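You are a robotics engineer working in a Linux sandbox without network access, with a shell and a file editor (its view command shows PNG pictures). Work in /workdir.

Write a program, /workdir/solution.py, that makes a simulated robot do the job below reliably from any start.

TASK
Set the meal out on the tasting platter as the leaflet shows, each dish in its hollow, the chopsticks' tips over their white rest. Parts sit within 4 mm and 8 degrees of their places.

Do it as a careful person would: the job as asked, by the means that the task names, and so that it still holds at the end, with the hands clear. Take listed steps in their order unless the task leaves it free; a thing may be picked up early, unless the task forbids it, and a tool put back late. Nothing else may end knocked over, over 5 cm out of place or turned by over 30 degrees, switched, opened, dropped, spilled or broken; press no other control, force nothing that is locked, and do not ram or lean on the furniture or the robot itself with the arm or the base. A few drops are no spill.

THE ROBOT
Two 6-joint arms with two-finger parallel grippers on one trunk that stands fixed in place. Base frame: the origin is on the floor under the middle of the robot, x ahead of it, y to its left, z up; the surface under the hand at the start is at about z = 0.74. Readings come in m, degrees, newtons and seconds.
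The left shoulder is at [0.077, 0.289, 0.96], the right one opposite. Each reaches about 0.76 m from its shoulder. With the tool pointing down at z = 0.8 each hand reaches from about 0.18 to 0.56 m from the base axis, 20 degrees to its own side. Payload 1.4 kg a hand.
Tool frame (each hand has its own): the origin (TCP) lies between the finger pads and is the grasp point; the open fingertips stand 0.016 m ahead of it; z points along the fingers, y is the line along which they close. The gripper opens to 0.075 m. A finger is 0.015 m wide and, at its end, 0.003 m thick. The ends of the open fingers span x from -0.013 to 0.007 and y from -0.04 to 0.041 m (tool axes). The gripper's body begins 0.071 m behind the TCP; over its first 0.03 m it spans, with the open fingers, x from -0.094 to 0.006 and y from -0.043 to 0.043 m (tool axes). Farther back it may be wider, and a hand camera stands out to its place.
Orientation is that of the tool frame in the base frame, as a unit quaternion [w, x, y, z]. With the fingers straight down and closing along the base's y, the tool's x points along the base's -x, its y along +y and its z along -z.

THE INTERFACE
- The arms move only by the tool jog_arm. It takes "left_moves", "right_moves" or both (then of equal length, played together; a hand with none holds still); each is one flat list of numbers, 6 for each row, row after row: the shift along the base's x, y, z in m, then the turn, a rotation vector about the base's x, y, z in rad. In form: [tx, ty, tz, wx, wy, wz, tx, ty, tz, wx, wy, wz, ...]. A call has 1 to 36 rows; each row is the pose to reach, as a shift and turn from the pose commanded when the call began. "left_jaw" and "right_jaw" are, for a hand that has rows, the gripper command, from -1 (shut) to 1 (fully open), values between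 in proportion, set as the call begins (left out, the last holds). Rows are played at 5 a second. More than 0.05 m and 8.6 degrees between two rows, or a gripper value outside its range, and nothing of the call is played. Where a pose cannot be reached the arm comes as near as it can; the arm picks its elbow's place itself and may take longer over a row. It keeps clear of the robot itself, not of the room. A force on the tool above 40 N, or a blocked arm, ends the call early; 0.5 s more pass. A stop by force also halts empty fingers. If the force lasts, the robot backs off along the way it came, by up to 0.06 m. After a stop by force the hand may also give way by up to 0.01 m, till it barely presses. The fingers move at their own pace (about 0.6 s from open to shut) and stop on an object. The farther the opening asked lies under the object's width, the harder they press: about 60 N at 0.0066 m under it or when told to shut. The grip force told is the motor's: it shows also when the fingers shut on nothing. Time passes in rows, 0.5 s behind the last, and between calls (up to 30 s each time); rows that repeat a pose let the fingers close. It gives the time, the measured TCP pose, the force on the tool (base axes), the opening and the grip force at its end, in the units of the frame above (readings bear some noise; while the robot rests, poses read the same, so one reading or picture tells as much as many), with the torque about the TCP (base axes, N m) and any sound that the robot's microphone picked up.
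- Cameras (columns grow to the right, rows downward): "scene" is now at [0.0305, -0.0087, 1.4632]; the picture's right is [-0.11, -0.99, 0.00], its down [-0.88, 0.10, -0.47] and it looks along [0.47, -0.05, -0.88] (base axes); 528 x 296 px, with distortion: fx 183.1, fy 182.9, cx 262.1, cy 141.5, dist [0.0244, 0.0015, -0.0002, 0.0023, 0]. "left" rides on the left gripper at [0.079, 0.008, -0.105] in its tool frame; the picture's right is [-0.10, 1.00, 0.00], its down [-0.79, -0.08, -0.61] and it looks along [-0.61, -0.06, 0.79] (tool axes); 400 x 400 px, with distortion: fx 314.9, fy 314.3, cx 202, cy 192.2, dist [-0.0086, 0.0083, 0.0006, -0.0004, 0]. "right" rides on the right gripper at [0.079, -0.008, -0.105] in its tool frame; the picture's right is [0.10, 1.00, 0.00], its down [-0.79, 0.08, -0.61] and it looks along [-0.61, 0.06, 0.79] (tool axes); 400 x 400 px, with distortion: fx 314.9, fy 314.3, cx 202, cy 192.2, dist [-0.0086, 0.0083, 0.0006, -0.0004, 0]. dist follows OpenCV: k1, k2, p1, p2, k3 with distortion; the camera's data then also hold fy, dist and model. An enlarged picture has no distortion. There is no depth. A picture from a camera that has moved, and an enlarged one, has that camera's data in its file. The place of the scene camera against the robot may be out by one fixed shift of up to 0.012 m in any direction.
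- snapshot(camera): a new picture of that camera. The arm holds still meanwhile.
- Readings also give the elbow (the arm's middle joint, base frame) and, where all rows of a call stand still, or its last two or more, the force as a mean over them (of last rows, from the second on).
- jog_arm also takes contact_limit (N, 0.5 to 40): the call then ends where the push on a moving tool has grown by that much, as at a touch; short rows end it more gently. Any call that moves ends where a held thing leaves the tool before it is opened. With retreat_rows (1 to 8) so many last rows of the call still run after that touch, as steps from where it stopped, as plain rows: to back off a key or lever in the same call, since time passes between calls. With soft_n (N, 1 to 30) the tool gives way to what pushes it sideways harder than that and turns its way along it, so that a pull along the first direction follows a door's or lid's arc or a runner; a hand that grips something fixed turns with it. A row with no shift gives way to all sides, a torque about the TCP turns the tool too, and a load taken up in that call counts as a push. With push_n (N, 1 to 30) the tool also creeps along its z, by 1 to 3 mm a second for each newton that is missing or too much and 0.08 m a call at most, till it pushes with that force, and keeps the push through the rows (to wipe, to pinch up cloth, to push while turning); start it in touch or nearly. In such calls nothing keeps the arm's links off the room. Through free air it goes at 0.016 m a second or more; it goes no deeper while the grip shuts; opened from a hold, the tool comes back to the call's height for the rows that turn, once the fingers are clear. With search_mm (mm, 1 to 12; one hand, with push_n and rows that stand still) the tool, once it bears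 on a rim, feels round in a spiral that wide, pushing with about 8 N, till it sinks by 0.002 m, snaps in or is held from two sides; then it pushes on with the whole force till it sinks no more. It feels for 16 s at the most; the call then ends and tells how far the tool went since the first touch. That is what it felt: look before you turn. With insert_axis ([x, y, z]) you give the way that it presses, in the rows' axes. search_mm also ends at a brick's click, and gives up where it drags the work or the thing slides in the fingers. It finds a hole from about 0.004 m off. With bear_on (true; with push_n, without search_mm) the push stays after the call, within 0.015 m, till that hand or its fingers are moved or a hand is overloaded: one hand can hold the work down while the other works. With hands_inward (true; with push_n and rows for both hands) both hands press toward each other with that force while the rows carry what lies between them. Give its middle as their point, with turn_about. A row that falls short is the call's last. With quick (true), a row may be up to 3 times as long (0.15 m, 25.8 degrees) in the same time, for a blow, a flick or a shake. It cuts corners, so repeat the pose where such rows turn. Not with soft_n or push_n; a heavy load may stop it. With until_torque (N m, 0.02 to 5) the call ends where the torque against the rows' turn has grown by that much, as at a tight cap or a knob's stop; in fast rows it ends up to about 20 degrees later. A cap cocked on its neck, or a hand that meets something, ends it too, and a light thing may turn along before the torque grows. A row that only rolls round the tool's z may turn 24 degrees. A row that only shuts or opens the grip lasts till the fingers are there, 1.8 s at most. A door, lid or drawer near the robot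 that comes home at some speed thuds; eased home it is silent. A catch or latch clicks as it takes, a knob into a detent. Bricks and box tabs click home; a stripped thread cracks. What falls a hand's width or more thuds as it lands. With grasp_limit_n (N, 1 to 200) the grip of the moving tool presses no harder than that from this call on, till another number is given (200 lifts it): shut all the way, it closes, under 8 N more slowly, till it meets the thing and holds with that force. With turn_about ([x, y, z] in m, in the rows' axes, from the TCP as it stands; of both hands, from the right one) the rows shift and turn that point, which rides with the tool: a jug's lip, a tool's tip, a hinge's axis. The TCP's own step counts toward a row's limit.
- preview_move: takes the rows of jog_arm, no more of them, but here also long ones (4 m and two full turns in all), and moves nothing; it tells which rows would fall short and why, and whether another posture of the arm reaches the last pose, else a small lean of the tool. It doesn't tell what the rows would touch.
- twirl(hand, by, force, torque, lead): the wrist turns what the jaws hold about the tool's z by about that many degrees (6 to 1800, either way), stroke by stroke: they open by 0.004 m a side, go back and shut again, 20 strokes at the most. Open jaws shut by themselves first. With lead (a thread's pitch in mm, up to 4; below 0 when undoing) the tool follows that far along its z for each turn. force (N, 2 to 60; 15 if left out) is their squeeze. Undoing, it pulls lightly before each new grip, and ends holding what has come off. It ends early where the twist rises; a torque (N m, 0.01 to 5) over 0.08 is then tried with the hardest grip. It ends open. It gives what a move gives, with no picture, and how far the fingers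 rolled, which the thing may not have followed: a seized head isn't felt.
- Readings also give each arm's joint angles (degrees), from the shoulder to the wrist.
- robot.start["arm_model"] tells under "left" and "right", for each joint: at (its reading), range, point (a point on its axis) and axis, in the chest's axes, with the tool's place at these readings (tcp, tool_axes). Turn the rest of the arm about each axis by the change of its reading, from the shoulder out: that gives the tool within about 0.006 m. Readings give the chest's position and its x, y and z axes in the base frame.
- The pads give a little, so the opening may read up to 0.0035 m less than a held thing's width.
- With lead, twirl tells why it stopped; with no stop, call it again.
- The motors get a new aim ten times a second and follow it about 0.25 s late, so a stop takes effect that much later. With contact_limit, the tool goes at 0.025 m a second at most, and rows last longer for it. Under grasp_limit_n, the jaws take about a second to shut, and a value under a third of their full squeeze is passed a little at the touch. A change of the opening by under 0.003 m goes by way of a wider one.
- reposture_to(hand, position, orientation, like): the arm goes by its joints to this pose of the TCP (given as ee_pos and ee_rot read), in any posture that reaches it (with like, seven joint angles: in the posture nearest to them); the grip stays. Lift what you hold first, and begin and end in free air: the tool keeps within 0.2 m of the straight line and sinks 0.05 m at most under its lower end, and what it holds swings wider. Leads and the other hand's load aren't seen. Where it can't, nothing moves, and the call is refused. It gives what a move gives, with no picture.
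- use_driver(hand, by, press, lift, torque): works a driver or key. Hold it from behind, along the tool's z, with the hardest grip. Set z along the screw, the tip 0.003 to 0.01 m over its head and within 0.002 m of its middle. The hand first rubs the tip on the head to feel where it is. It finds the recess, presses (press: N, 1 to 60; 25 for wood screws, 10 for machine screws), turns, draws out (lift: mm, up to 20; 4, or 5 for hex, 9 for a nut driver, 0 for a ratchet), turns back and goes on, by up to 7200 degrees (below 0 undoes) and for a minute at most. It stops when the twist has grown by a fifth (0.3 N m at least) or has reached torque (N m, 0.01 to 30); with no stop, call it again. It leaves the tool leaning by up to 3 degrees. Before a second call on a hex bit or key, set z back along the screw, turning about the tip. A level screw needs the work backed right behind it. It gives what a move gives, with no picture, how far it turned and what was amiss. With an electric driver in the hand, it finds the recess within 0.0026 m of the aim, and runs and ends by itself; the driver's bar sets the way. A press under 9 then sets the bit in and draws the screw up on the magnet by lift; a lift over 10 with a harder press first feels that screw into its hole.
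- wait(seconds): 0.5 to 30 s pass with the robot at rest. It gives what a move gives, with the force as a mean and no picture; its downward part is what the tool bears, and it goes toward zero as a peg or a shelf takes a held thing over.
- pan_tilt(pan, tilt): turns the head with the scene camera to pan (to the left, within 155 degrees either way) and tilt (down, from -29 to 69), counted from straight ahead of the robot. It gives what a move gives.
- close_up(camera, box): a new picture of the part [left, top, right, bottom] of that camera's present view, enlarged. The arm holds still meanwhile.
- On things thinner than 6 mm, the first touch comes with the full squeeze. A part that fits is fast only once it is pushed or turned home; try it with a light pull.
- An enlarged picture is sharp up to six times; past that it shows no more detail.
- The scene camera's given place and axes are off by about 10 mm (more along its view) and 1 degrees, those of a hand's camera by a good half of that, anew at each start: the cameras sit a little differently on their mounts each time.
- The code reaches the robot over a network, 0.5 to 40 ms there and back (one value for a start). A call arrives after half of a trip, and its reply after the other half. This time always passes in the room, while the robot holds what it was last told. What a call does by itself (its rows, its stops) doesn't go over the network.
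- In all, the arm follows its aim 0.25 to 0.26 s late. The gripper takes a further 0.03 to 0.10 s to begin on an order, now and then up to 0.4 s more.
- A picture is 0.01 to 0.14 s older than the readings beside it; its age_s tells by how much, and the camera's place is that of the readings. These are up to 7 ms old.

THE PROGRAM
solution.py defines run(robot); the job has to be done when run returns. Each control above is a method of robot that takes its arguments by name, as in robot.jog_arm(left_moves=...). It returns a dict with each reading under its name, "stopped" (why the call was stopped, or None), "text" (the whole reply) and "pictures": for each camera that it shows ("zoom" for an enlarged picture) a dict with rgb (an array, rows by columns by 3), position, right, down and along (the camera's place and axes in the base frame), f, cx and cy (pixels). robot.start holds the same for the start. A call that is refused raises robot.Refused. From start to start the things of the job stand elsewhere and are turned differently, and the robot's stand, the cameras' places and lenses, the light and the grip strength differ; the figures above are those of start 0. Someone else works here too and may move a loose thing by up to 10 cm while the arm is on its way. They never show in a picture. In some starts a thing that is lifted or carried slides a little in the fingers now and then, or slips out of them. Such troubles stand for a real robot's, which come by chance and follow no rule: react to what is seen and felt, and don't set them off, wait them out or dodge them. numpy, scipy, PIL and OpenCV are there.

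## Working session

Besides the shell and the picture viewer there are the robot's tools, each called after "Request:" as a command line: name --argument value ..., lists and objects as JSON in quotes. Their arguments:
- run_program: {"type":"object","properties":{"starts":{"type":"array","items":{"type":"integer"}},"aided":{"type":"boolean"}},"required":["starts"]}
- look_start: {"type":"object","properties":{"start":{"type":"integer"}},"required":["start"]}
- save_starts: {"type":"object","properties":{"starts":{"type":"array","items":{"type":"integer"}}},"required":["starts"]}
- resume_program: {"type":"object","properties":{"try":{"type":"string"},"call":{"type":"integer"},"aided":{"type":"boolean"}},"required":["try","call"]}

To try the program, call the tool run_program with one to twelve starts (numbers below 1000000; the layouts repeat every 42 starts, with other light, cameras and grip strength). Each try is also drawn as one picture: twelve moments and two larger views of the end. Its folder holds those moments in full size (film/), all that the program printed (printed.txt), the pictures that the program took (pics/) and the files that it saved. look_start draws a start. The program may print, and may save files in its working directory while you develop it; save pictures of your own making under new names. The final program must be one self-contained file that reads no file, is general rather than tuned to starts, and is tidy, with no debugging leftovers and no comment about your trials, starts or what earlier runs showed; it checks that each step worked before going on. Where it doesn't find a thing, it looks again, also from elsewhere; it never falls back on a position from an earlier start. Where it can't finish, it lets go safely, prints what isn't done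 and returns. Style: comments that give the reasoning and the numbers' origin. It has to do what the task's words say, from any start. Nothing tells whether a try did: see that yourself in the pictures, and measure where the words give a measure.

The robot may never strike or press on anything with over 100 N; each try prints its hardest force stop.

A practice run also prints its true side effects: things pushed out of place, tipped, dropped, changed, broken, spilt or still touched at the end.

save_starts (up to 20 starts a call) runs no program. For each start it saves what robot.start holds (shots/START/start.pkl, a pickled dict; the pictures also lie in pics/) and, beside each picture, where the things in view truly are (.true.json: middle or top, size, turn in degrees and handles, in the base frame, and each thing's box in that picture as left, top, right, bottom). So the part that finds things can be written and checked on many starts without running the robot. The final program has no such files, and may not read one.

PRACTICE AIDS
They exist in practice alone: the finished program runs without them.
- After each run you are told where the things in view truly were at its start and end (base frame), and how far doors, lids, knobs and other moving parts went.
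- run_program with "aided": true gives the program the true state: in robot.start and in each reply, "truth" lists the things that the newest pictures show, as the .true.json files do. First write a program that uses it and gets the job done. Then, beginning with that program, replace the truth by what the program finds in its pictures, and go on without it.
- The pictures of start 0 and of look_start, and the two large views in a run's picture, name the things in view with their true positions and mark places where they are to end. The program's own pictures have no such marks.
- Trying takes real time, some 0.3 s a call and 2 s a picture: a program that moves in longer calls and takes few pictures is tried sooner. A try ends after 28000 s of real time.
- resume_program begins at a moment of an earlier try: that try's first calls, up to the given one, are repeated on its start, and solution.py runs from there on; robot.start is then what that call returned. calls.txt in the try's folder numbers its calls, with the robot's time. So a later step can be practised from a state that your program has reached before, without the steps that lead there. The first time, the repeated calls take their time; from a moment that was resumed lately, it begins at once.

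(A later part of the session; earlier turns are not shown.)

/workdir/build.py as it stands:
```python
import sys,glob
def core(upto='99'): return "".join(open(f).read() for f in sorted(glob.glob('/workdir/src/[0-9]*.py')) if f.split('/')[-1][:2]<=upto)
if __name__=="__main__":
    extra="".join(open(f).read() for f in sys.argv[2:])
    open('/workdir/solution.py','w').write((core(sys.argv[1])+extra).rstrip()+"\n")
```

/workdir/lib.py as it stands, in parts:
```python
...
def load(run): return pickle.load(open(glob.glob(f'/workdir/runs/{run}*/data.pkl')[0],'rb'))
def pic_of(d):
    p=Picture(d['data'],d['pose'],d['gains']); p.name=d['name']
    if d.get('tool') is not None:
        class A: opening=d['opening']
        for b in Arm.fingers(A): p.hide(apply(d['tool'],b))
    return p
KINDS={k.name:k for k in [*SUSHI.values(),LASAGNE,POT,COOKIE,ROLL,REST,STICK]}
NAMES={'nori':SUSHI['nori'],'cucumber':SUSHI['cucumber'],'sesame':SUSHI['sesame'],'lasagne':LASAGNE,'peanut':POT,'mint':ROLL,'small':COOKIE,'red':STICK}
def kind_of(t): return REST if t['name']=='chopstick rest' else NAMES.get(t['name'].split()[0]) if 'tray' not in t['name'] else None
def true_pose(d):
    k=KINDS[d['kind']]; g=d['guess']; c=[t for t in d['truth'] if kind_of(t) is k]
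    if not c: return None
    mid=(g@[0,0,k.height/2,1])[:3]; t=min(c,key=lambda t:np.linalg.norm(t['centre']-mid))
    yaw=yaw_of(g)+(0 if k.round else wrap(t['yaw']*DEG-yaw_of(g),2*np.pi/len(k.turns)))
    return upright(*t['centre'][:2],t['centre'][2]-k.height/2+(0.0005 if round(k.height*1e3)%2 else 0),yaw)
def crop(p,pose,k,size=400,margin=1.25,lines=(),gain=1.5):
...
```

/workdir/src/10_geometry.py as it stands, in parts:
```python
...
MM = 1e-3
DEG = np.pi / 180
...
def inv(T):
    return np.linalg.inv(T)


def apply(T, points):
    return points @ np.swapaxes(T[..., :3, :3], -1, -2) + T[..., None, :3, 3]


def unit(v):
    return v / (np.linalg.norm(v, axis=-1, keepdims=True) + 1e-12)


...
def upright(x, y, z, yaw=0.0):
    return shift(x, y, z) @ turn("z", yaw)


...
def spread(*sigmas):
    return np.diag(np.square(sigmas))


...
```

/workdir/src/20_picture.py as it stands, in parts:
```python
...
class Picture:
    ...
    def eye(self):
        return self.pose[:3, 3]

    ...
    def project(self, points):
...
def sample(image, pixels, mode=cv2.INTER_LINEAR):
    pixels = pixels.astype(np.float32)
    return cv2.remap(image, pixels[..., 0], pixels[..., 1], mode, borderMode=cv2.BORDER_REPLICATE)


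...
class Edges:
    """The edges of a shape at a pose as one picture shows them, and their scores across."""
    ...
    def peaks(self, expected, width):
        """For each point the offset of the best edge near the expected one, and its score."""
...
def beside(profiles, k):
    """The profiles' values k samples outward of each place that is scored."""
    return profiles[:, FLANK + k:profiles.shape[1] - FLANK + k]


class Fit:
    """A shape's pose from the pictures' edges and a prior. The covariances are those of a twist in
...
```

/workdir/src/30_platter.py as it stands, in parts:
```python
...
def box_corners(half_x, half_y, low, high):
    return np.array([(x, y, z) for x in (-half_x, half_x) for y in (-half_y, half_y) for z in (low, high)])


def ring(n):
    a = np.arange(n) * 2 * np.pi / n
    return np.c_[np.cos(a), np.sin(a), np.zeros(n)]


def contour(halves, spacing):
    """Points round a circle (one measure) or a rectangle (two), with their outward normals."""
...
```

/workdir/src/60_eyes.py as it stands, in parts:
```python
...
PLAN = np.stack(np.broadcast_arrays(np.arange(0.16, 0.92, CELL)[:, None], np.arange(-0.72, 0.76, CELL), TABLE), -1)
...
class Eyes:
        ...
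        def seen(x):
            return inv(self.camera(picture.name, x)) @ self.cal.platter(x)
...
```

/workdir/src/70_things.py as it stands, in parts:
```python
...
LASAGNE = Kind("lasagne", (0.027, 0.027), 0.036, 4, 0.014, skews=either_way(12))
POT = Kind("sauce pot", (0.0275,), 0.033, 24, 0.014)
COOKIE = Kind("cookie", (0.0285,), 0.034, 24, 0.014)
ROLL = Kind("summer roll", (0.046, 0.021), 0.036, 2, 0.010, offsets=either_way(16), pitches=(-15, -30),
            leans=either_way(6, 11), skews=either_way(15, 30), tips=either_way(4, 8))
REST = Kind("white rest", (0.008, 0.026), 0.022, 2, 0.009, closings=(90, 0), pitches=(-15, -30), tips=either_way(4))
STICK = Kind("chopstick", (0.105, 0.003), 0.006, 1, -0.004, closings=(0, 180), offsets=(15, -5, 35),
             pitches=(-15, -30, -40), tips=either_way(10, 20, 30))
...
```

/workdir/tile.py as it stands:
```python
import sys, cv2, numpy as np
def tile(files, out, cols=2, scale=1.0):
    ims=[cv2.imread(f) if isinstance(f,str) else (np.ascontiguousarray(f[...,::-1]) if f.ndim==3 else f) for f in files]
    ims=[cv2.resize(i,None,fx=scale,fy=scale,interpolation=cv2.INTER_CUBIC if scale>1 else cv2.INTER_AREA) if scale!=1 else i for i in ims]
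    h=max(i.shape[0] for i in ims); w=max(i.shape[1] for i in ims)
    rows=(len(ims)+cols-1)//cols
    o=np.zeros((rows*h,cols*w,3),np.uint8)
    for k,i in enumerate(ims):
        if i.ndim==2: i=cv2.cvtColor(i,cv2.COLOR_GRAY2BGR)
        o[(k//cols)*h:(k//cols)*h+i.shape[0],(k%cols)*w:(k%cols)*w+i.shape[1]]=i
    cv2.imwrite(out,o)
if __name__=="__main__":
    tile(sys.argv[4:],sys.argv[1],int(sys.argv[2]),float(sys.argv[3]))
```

View /workdir/my/a.png

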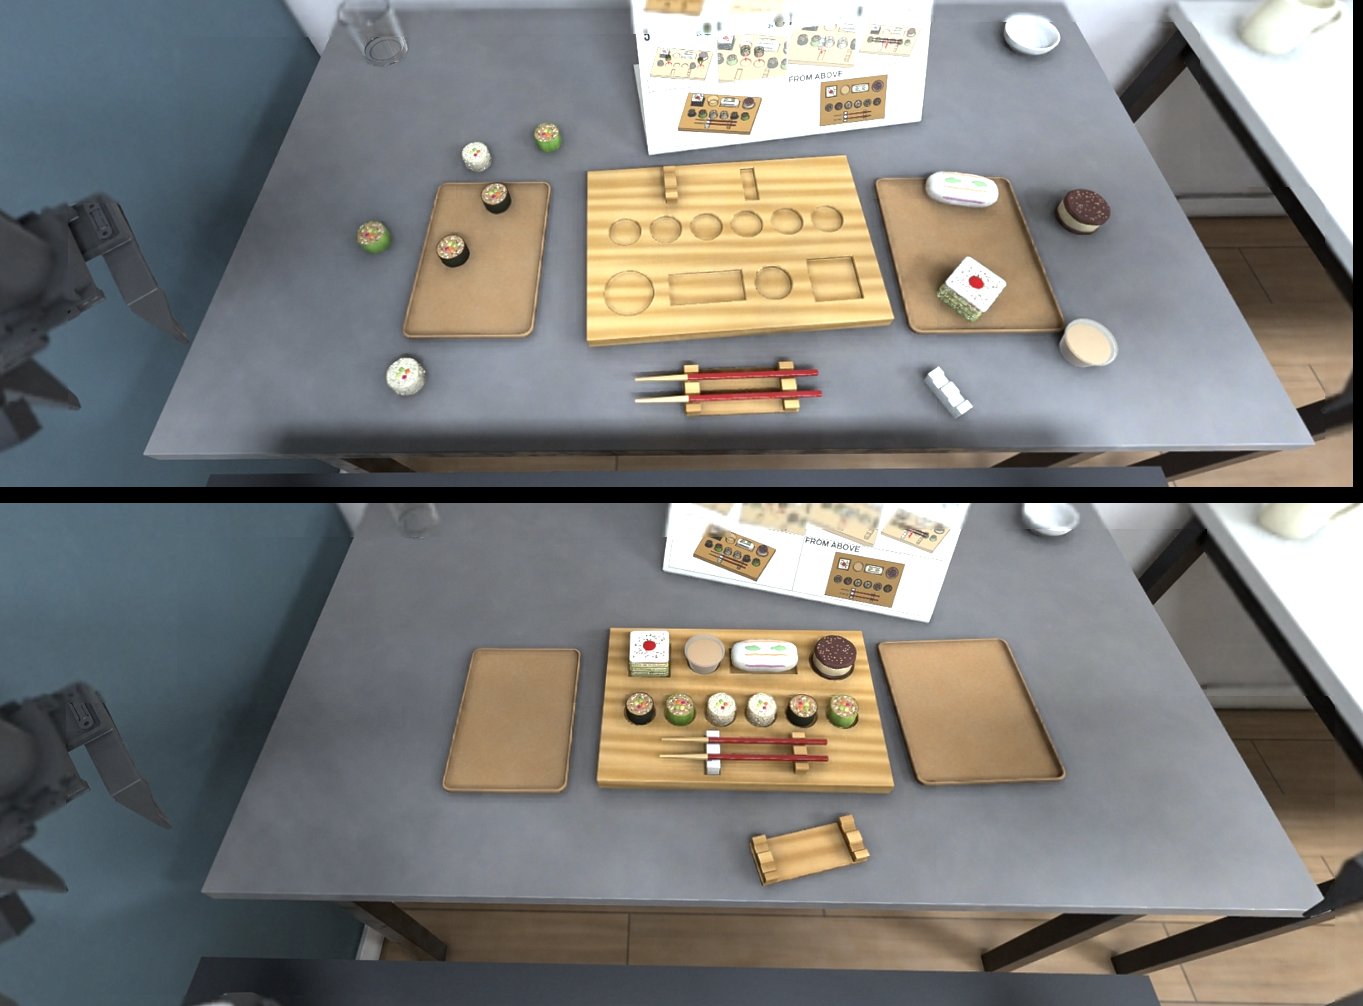

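```bash
cd /workdir; cat > v1.py <<'E'
from lib import *
D=load('013_start4'); ims=[]
for k in ('sauce pot','summer roll','nori sushi','white rest','chopstick'):
    L=[d for d in D if d['kind']==k]; seq=L[:5]
    for d in seq:
        p=pic_of(d); im=np.uint8(np.clip(p.raw*d['gains']*1.3,0,255)); cv2.putText(im,d['tag'],(5,20),0,0.6,(255,255,0),1); ims.append(im)
tile(ims,'my/a.png',5,0.9)
E
python3 v1.py
```

```text
(no output)
```

View /workdir/my/a.png

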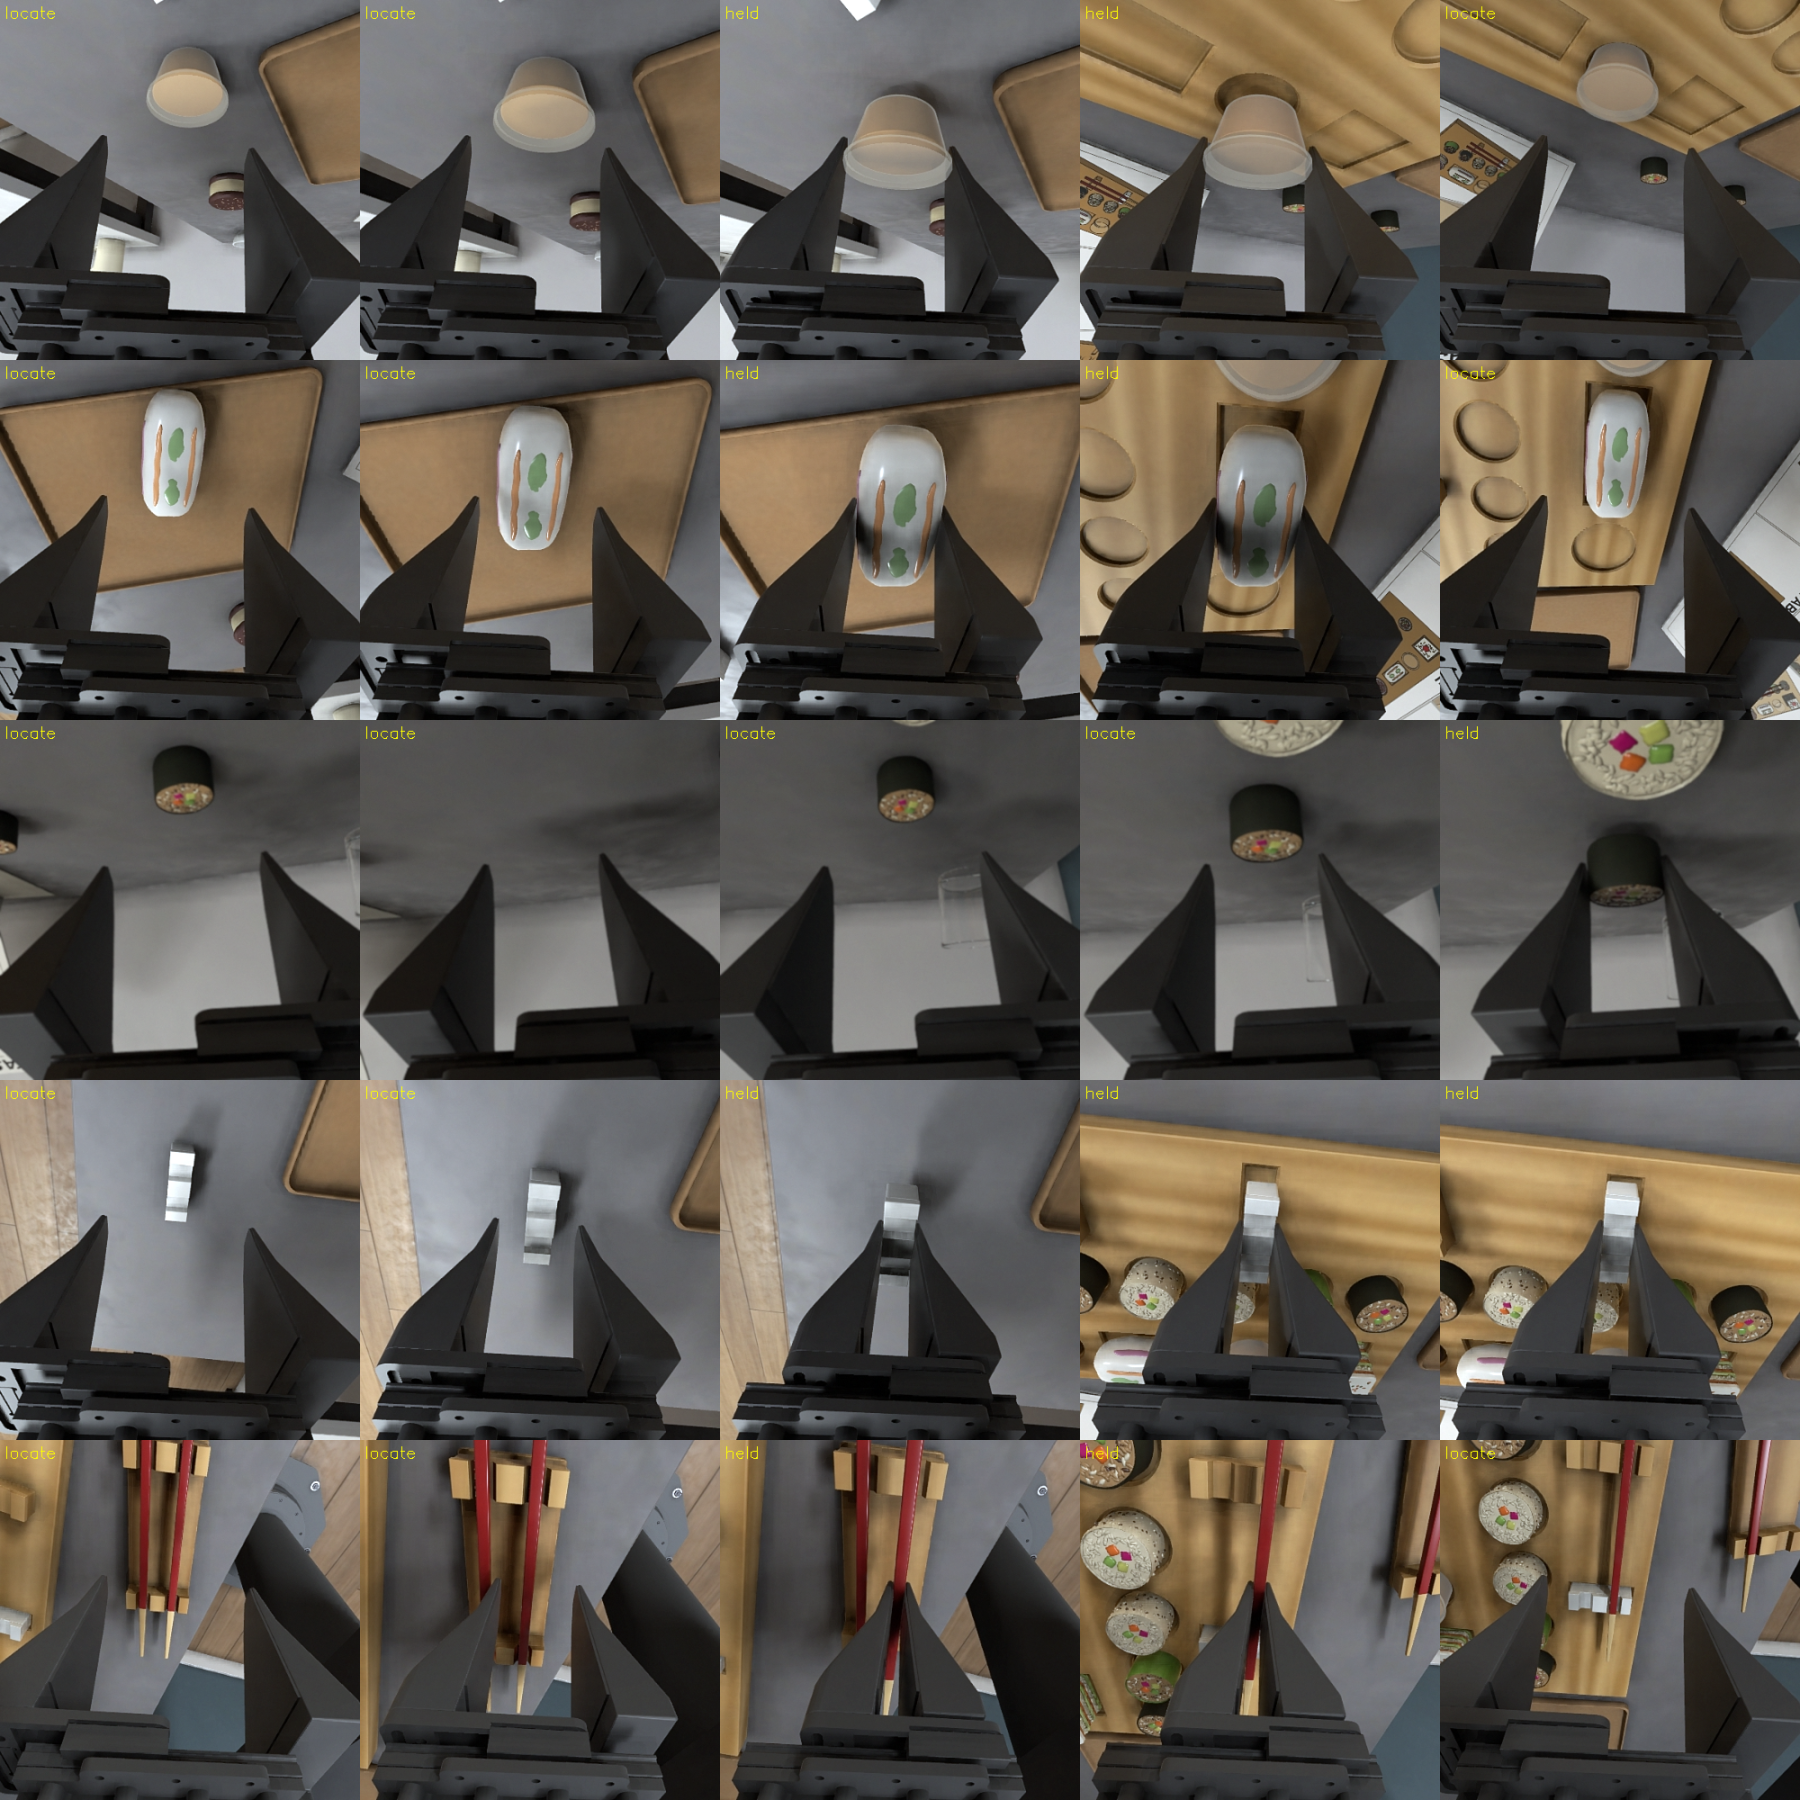

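```bash
cd /workdir; cat > v1.py <<'E'
from lib import *
import collections
S=collections.defaultdict(list); seen=set()
for f in sorted(glob.glob('runs/01[1-3]*/data.pkl')):
    D=pickle.load(open(f,'rb')); P=[d for d in D if d['tag']=='pano']
    for d in (P[0],P[-1]) if '013' in f else P[:1]:
        p=pic_of(d); col=cv2.GaussianBlur(p.colour,(0,0),1.2)
        plan=sample(col,p.project(PLAN)); grey=(np.abs(plan[...,1])<0.06)&(np.abs(plan[...,2])<0.05)
        lv=np.median(plan[...,0][grey&(np.abs(PLAN[...,1])<0.5)&(PLAN[...,0]<0.7)])
        def get(pts): return sample(col,p.project(pts)[None])[0]-(lv,0,0)
        for t in d['truth']:
            k=kind_of(t); c=np.array(t['centre'])
            if 'tray' in t['name'] or 'holder' in t['name']:
                if t['name'] not in seen: print(t['name'],t['size']); seen.add(t['name'])
                S[t['name']].append(get(c+0.03*ring(12))); continue
            if 'platter' in t['name']: S['platter'].append(get(c+0.1*ring(30))); continue
            if k is None: continue
            T=upright(*c[:2],c[2]-k.height/2,t['yaw']*DEG); h=k.height
            if k is STICK:
                S['stick red'].append(get(apply(T,np.array([(x,0,h) for x in np.arange(-.03,.09,.01)])))); S['stick tip'].append(get(apply(T,np.array([(x,0,h) for x in np.arange(-.08,-.05,.005)])))); continue
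            top=h-0.003 if 'sushi' in k.name else 0.024 if k is POT else h
            S[k.name+' top'].append(get(apply(T,ring(16)*(0.65*k.half_x,0.65*k.half_y,0)+(0,0,top))))
            S[k.name+' mid'].append(get(apply(T,ring(3)*0.002+(0,0,top))))
            pts,n=contour(k.halves,4*MM); e=apply(inv(T),p.eye[None])[0]; m=(unit(e[:2])@n[:,:2].T)>0.6
            S[k.name+' side'].append(get(apply(T,pts[m]*(0.85 if k is POT else 1)+(0,0,top*0.5))))
            if k is POT: S['pot lip'].append(get(apply(T,ring(20)*0.026+(0,0,0.032))))
        S['table'].append(plan[grey&(np.abs(PLAN[...,1])<0.5)&(PLAN[...,0]<0.7)][::50]-(lv,0,0))
for k in sorted(S):
    a=np.concatenate(S[k]); m=np.array([np.median(x,0) for x in S[k]]); print('%-22s n=%3d'%(k,len(m)),np.median(a,0),'sd all',a.std(0),'sd things',m.std(0))
ims=[]
D=load('013_start0')+load('013_start7')
for k in ('sauce pot','summer roll','lasagne','cookie','sesame sushi','white rest'):
    L=[d for d in D if d['kind']==k and d['tag']=='locate']
    for d in (L[1],L[-2],L[-1]):
        p=pic_of(d); p.raw*=d['gains']; ims.append(crop(p,true_pose(d),KINDS[k],300,1.1))
tile(ims,'my/a.png',6)
E
python3 v1.py
```

```text
takeaway tray [0.19, 0.23, 0.011]
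sushi tray [0.16, 0.23, 0.011]
chopstick holder [0.13, 0.052, 0.022]
chopstick holder       n=  2 [-0.01  0.18 -0.  ] sd all [0.7  0.09 0.06] sd things [0.66 0.02 0.02]
cookie mid             n= 16 [-0.33  0.11 -0.08] sd all [0.11 0.01 0.01] sd things [0.11 0.01 0.  ]
cookie side            n= 16 [0.03 0.08 0.03] sd all [0.26 0.02 0.02] sd things [0.2  0.01 0.01]
cookie top             n= 16 [-0.29  0.11 -0.07] sd all [0.12 0.02 0.01] sd things [0.1  0.01 0.  ]
cucumber sushi mid     n= 32 [0.26 0.17 0.03] sd all [0.13 0.04 0.1 ] sd things [0.12 0.03 0.08]
cucumber sushi side    n= 32 [-0.23  0.1   0.27] sd all [0.18 0.05 0.07] sd things [0.15 0.04 0.05]
cucumber sushi top     n= 32 [0.25 0.11 0.03] sd all [0.13 0.02 0.03] sd things [0.11 0.01 0.01]
lasagne mid            n= 16 [-0.18  0.45 -0.47] sd all [0.08 0.06 0.07] sd things [0.08 0.05 0.06]
lasagne side           n= 16 [0.25 0.08 0.08] sd all [0.26 0.02 0.01] sd things [0.2  0.01 0.01]
lasagne top            n= 16 [ 0.76 -0.01  0.01] sd all [0.07 0.01 0.01] sd things [0.06 0.01 0.  ]
nori sushi mid         n= 32 [0.23 0.16 0.04] sd all [0.11 0.04 0.1 ] sd things [0.11 0.03 0.08]
nori sushi side        n= 32 [-1.1   0.07  0.07] sd all [0.2  0.05 0.02] sd things [0.14 0.04 0.01]
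nori sushi top         n= 32 [0.21 0.11 0.02] sd all [0.17 0.02 0.02] sd things [0.12 0.01 0.  ]
platter                n= 16 [0.32 0.18 0.04] sd all [0.24 0.05 0.03] sd things [0.05 0.01 0.  ]
pot lip                n= 16 [0.38 0.08 0.01] sd all [0.14 0.05 0.01] sd things [0.05 0.04 0.01]
sauce pot mid          n= 16 [0.49 0.09 0.01] sd all [0.04 0.02 0.  ] sd things [0.04 0.02 0.  ]
sauce pot side         n= 16 [0.06 0.06 0.  ] sd all [0.11 0.03 0.01] sd things [0.08 0.02 0.  ]
sauce pot top          n= 16 [0.49 0.09 0.01] sd all [0.05 0.02 0.  ] sd things [0.04 0.02 0.  ]
sesame sushi mid       n= 32 [0.49 0.08 0.04] sd all [0.11 0.03 0.07] sd things [0.1  0.02 0.06]
sesame sushi side      n= 32 [0.19 0.05 0.02] sd all [0.21 0.03 0.01] sd things [0.15 0.02 0.  ]
sesame sushi top       n= 32 [0.59 0.03 0.03] sd all [0.13 0.02 0.02] sd things [0.11 0.01 0.  ]
stick red              n= 32 [-0.2   0.32 -0.31] sd all [0.23 0.02 0.04] sd things [0.22 0.02 0.04]
stick tip              n= 32 [0.43 0.1  0.04] sd all [0.38 0.03 0.01] sd things [0.37 0.03 0.01]
summer roll mid        n= 16 [ 0.86 -0.02  0.01] sd all [0.05 0.01 0.  ] sd things [0.04 0.01 0.  ]
summer roll side       n= 16 [ 0.36  0.02 -0.  ] sd all [0.24 0.05 0.03] sd things [0.14 0.02 0.02]
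summer roll top        n= 16 [0.72 0.02 0.01] sd all [0.15 0.04 0.02] sd things [0.05 0.02 0.01]
sushi tray             n= 10 [0.13 0.14 0.01] sd all [0.13 0.01 0.02] sd things [0.06 0.01 0.  ]
table                  n= 16 [-0.   -0.02 -0.01] sd all [0.31 0.02 0.01] sd things [0.01 0.01 0.  ]
takeaway tray          n= 13 [0.16 0.14 0.01] sd all [0.22 0.04 0.02] sd things [0.13 0.01 0.  ]
white rest mid         n= 16 [ 0.88 -0.03  0.  ] sd all [0.07 0.01 0.  ] sd things [0.06 0.01 0.  ]
white rest side        n= 16 [ 0.37 -0.03  0.  ] sd all [0.3  0.02 0.01] sd things [0.38 0.03 0.01]
white rest top         n= 16 [ 0.76 -0.03  0.  ] sd all [0.3  0.07 0.06] sd things [0.24 0.06 0.04]
```

View /workdir/my/a.png

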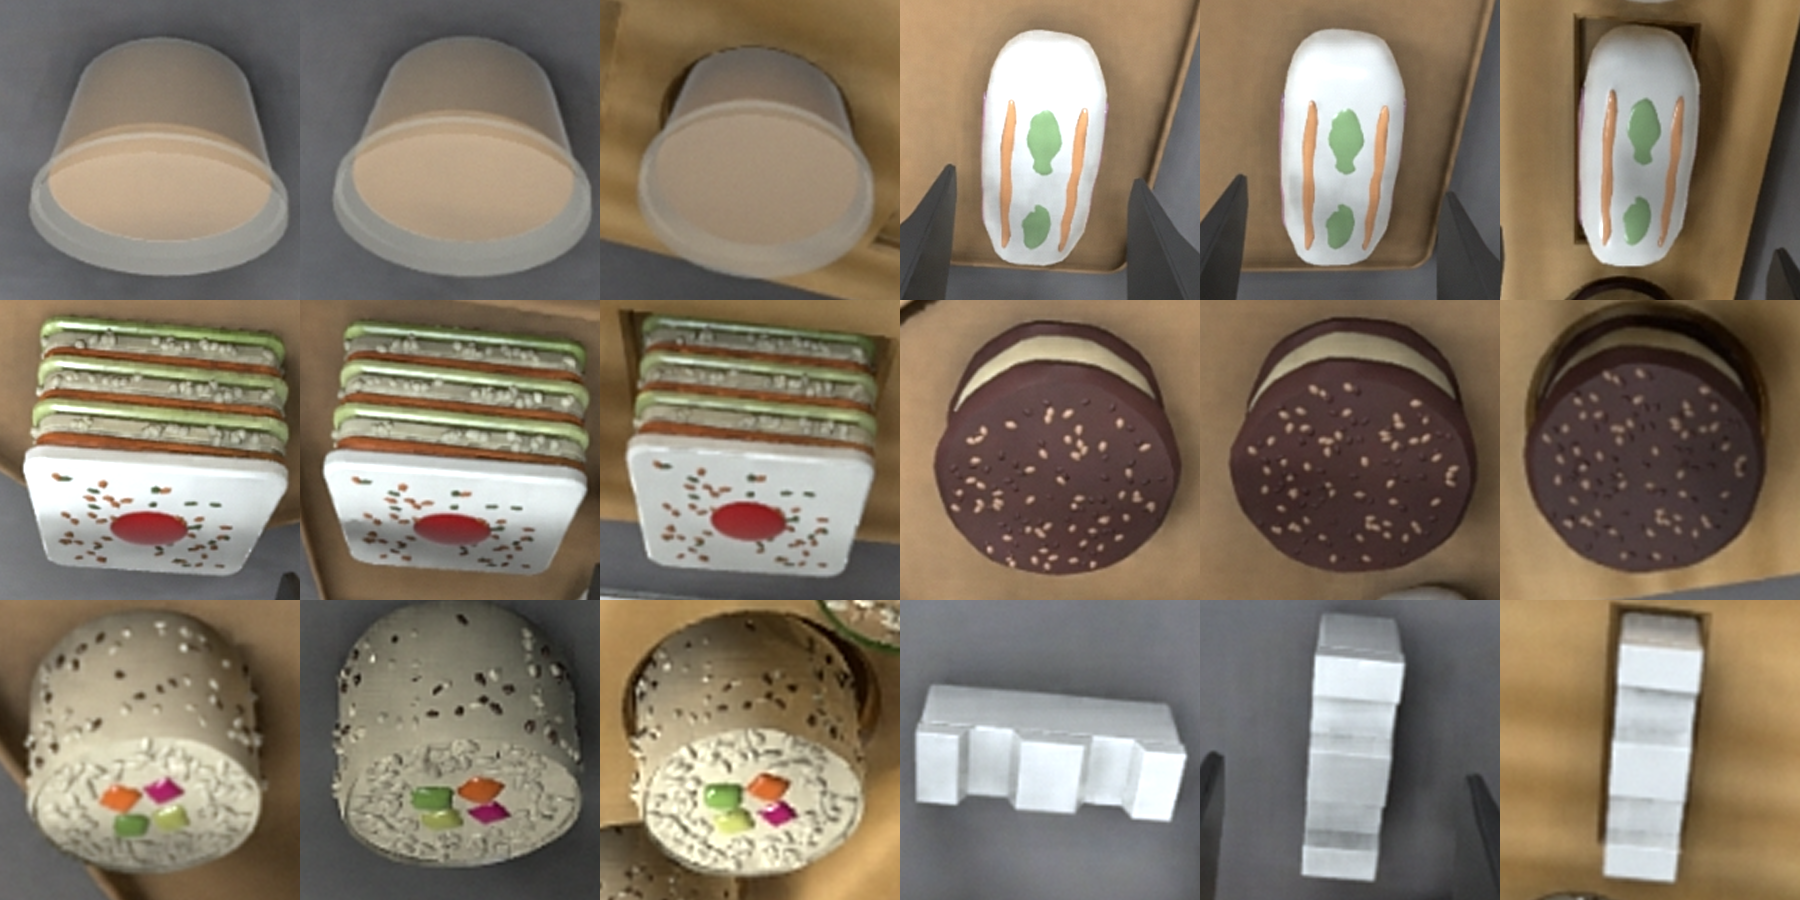

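```bash
cd /workdir; cat > src/65_shapes.py <<'E'
# ---------------------------------------------------------------- the things' outlines

class Solid:
    """A convex body: its outline as the eye sees it, and the rings round it where its colour changes."""

    CONTRAST = np.array([0.07, 0.022, 0.022])         # a step in each channel that stands out of the grain
    FEWEST = 1                                        # points on one side of the outline

    def __init__(self, *rings, seams=(), clear=False):
        self.corners, self.seams, self.clear = np.concatenate(rings), seams, clear

    def edges(self, eye):
        toward = unit(self.corners.mean(0) - eye)
        across = unit(np.cross(toward, (0.6, 0.8, 0.01)))
        rays = self.corners - eye
        flat = rays @ np.c_[across, np.cross(toward, across)] / (rays @ toward)[:, None] * (rays @ toward).mean()
        order = cv2.convexHull(np.float32(flat), returnPoints=False)[:, 0]
        starts, runs = self.corners[order], self.corners[np.roll(order, -1)] - self.corners[order]
        lengths = np.linalg.norm(flat[np.roll(order, -1)] - flat[order], axis=1)
        counts = np.maximum(np.round(lengths / (3 * MM)).astype(int), self.FEWEST * (lengths > 1.5 * MM))
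        side = np.repeat(np.arange(len(order)), counts)
        points = starts[side] + runs[side] * np.concatenate([(np.arange(n) + 0.5) / max(n, 1) for n in counts])[:, None]
        parts = [(points, unit(runs[side]), unit(np.cross(runs[side], toward)))]
        for seam in self.seams:
            along = unit(np.roll(seam, -1, 0) - np.roll(seam, 1, 0))
            outward = np.cross(along, (0, 0, 1))
            seen = self.clear | ((unit(eye - seam) * outward).sum(1) > 0.12)
            parts.append((seam[seen], along[seen], outward[seen]))
        points, along, outward = (np.concatenate(part) for part in zip(*parts))
        keep = self.solid(points)
        return points[keep], along[keep], outward[keep], (np.arange(len(points)) >= len(side))[keep].astype(int)

    def solid(self, points):
        return np.ones(len(points), bool)

    def score(self, profiles, kind):
        return np.linalg.norm((beside(profiles, -2) - beside(profiles, 2)) / self.CONTRAST, axis=-1)


class Grooved(Solid):
    """The white rest, whose top is cut by two grooves."""

    FEWEST = 3

    def solid(self, points):
        return (points[:, 2] < 0.021) | (np.abs(np.abs(points[:, 1]) - 0.012) > 0.0065)


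class Lacquered(Solid):
    """The red part of a chopstick. Nothing else near it is so far from green."""

    FEWEST = 5

    def score(self, profiles, kind):
        return (beside(profiles[..., 2], 2) - beside(profiles[..., 2], -2)) / 0.04


def circle(radius, z):
    return (radius * ring(36) + (0, 0, z)) * MM


def square(half, corner, z):
    arcs = ring(16)[np.arange(20).reshape(4, 5) - np.arange(4)[:, None] - 16]
    return (corner * arcs + (half - corner) * np.sign(arcs[:, 2:3]) + (0, 0, z)).reshape(-1, 3) * MM


def oval(x, half_y, half_z, z):
    return (ring(20)[:, ::-1] * (0, half_y, half_z) + (x, 0, z)) * MM


def post(x, half):
    return (box_corners(0, half, -half, half) + (x, 0, 3)) * MM


E
cat > tune.py <<'E'
from lib import *
import time
def sq_dense(half,corner,z):
    s=square(half,corner,z); out=[]
    for a,b in zip(s,np.roll(s,-1,0)):
        n=max(1,int(round(np.linalg.norm(b-a)/0.003))); out+=[a+(b-a)*i/n for i in range(n)]
    return np.array(out)
def sushi(r0,r1,z0,z1): return Solid(circle(r0,z0),circle(r1,z1),seams=[circle(r1,z1)])
M={'nori sushi':(sushi,[19,19,0,22]),'cucumber sushi':(sushi,[19,19,0,22]),'sesame sushi':(sushi,[19,19,0,22]),
 'sauce pot':(lambda r0,z0,r1,z1,rs,zs:Solid(circle(r0,z0),circle(r1,z1),seams=[circle(rs,zs)],clear=True),[20.5,0,27.5,32,23.5,24]),
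 'cookie':(lambda r0,z0,r1,z1,zs:Solid(circle(r0,z0),circle(r1,z1),circle(r1,zs),seams=[circle(r1,zs)]),[28,1,28,32,25]),
 'lasagne':(lambda h0,z0,h1,z1,c,zs:Solid(square(h0,c,z0),square(h1,c,z1),seams=[sq_dense(h1,c,zs)]),[26.5,1,26.5,33,5,30]),
 'summer roll':(lambda a,s0,a1,s1,s2,b,c,z:Solid(*[oval(sg*x,b*s/20,c*s/20,z) for x,s in((a,s0),(a1,s1),(26,s2),(8,20)) for sg in(-1,1)]),[45,8,40,15,19,20,17.5,18]),
 'white rest':(lambda a,b,z0,z1:Grooved(box_corners(a,b,z0,z1)*MM),[8,26,0,22]),
 'chopstick':(lambda x0,h0,x1,h1:Lacquered(post(x0,h0),post(x1,h1)),[-45,2.5,105,3])}
def samples(name,tags=('locate',)):
    S=[]
    for f in sorted(glob.glob('runs/013*/data.pkl')):
        D=[d for d in pickle.load(open(f,'rb')) if d['kind']==name and d['tag'] in tags][:12]
        for d in D:
            T=true_pose(d)
            if T is None or np.linalg.norm((T-d['guess'])[:3,3])>0.02: continue
            if d['tag']=='held': T[:3,:3]=d['guess'][:3,:3]; h=KINDS[name].height/2; T[:3,3]+=(0,0,h)-T[:3,2]*h
            S.append((pic_of(d),T,d))
    return S
if __name__=='__main__':
  for name in sys.argv[1:]:
    name=[k for k in M if name in k][0]; make,p=M[name]; p=np.array(p,float); t0=time.time()
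    S=[s for s in samples(name) if s[1][2,3]<0.752 or name=='chopstick'][:36]; k=KINDS[name]
    cov=spread(1.5*MM,1.5*MM,0.4*MM,.3*DEG,.3*DEG,1*DEG)
    def ev(p,poses):
        sh=make(*p); tot=[]; out=[]
        for (pic,T,d),st in zip(S,poses):
            f=Fit(sh,[pic],T,cov,start=st,reaches=(3,) if st is not None else (6,4,3)); e=Edges(sh,f.pose,pic,2)
            o,s=e.peaks(np.zeros(len(e.local)),2); tot.append(np.mean(np.clip(s-0.5,0,1)*np.exp(-0.5*(o/0.7)**2))); out.append(f.pose)
        return np.mean(tot),out
    best,poses=ev(p,[None]*len(S)); b0=best
    for step in (1,0.5,0.25):
        for rep in range(3):
            ch=False
            for i in range(len(p)):
                for sg in (1,-1):
                    q=p.copy(); q[i]+=sg*step; v,ps=ev(q,poses)
                    if v>best+0.001: best,p,poses,ch=v,q,ps,True; break
            if not ch: break
    E=np.array([(P-T)[:3,3] for P,(_,T,_) in zip(poses,S)])*1e3
    print(name,len(S),'%.2f->%.2f'%(b0,best),p,'err',E.mean(0),E.std(0),'%.0fs'%(time.time()-t0),flush=True)
E
export OMP_NUM_THREADS=1 OPENBLAS_NUM_THREADS=1; (python3 tune.py nori cucumber sesame pot rest > my/t1.txt 2>&1 & python3 tune.py cookie lasagne roll chopstick > my/t2.txt 2>&1; wait); cat my/t1.txt my/t2.txt
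```

```text
nori sushi 33 0.45->0.72 [18.25 18.25 -1.25 23.  ] err [ 0.54 -0.58  0.05] [1.8  1.27 0.26] 17s
cucumber sushi 24 0.48->0.75 [18.25 18.25 -1.5  23.  ] err [ 0.48 -1.06 -0.06] [1.79 1.42 0.22] 14s
sesame sushi 24 0.51->0.60 [19.   18.    0.25 23.  ] err [-0.   -0.56  0.  ] [1.29 1.08 0.1 ] 15s
sauce pot 17 0.44->0.55 [21.5   0.5  27.5  31.75 23.75 24.  ] err [-2.16  2.17 -0.23] [1.76 1.24 0.25] 21s
white rest 10 0.69->0.76 [ 8.  26.   0.5 21. ] err [0.07 0.25 0.01] [1.13 1.43 0.08] 6s
cookie 22 0.45->0.64 [27.75  2.25 27.25 31.75 26.  ] err [-0.54  1.23 -0.05] [1.04 1.1  0.16] 21s
lasagne 16 0.55->0.77 [27.   -0.5  27.   33.5   5.25 30.  ] err [-0.06  1.21 -0.1 ] [1.45 1.2  0.25] 17s
summer roll 16 0.43->0.54 [46.    8.   41.   14.75 19.25 19.   17.5  16.  ] err [ 0.44 -1.26  0.02] [1.45 1.2  0.05] 21s
chopstick 24 0.72->0.78 [-42.5    2.5  104.5    2.75] err [ 0.16  0.14 -0.02] [0.75 0.99 0.05] 18s
```

```bash
cd /workdir; sed -i "s/S=\[s for s in samples(name) if s\[1\]\[2,3\]<0.752 or name=='chopstick'\]\[:36\]/S=[s for s in samples(name,('held',)) if abs(s[2]['platter'][1,3]-s[1][1,3])<0.19 and abs(s[2]['platter'][0,3]-s[1][0,3])<0.125][:36]/; s/\[:12\]/[:8]/; s/0.4\*MM,.3\*DEG,.3\*DEG,1\*DEG/0.5*MM,.7*DEG,.7*DEG,1*DEG/" tune.py; export OMP_NUM_THREADS=1 OPENBLAS_NUM_THREADS=1; (python3 tune.py nori cucumber sesame pot rest > my/t1.txt 2>&1 & python3 tune.py cookie lasagne roll chopstick > my/t2.txt 2>&1; wait); cat my/t1.txt my/t2.txt; cat > v1.py <<'E'
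from lib import *
ims=[]
for run in ('013_start0','013_start7'):
    D=load(run); L=[d for d in D if d['kind']=='chopstick' and d['tag']=='locate']
    for d in (L[3],L[4]):
        p=pic_of(d); im=np.uint8(np.clip(p.raw*d['gains']*1.4,0,255)); ims.append(cv2.resize(im[:300],None,fx=1.2,fy=1.2,interpolation=cv2.INTER_CUBIC))
tile(ims,'my/a.png',4)
E
python3 v1.py
```

```text
nori sushi 19 0.42->0.78 [18.25 18.   -1.75 22.5 ] err [-0.57  0.18 -0.03] [1.45 0.84 0.28] 16s
cucumber sushi 19 0.48->0.78 [18.25 17.75 -1.5  23.  ] err [0.09 0.1  0.02] [0.54 0.79 0.22] 16s
sesame sushi 22 0.51->0.68 [18.75 18.   -2.25 22.  ] err [ 0.21 -0.84  0.14] [0.59 0.67 0.19] 18s
sauce pot 15 0.41->0.69 [19.75 -0.75 26.75 31.25 23.5  23.  ] err [-1.35 -1.26 -0.54] [0.97 1.06 0.29] 21s
white rest 10 0.70->0.79 [ 8.   27.75  0.5  21.  ] err [ 0.41 -0.6  -0.01] [0.77 0.43 0.06] 6s
cookie 18 0.40->0.56 [28.    0.75 27.   30.75 24.  ] err [-0.14  0.14 -0.02] [0.54 0.8  0.18] 14s
lasagne 23 0.71->0.77 [26.5   1.   26.5  33.75  3.5  29.5 ] err [-0.   -0.02 -0.05] [0.52 0.64 0.22] 22s
summer roll 12 0.37->0.53 [45.   11.25 41.   15.   20.5  21.   17.   16.5 ] err [ 0.4  -0.28 -0.02] [0.51 0.62 0.07] 14s
chopstick 6 0.74->0.92 [-45.   2. 102.   3.] err [ 0.17 -0.35 -0.07] [0.42 0.38 0.05] 4s
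```

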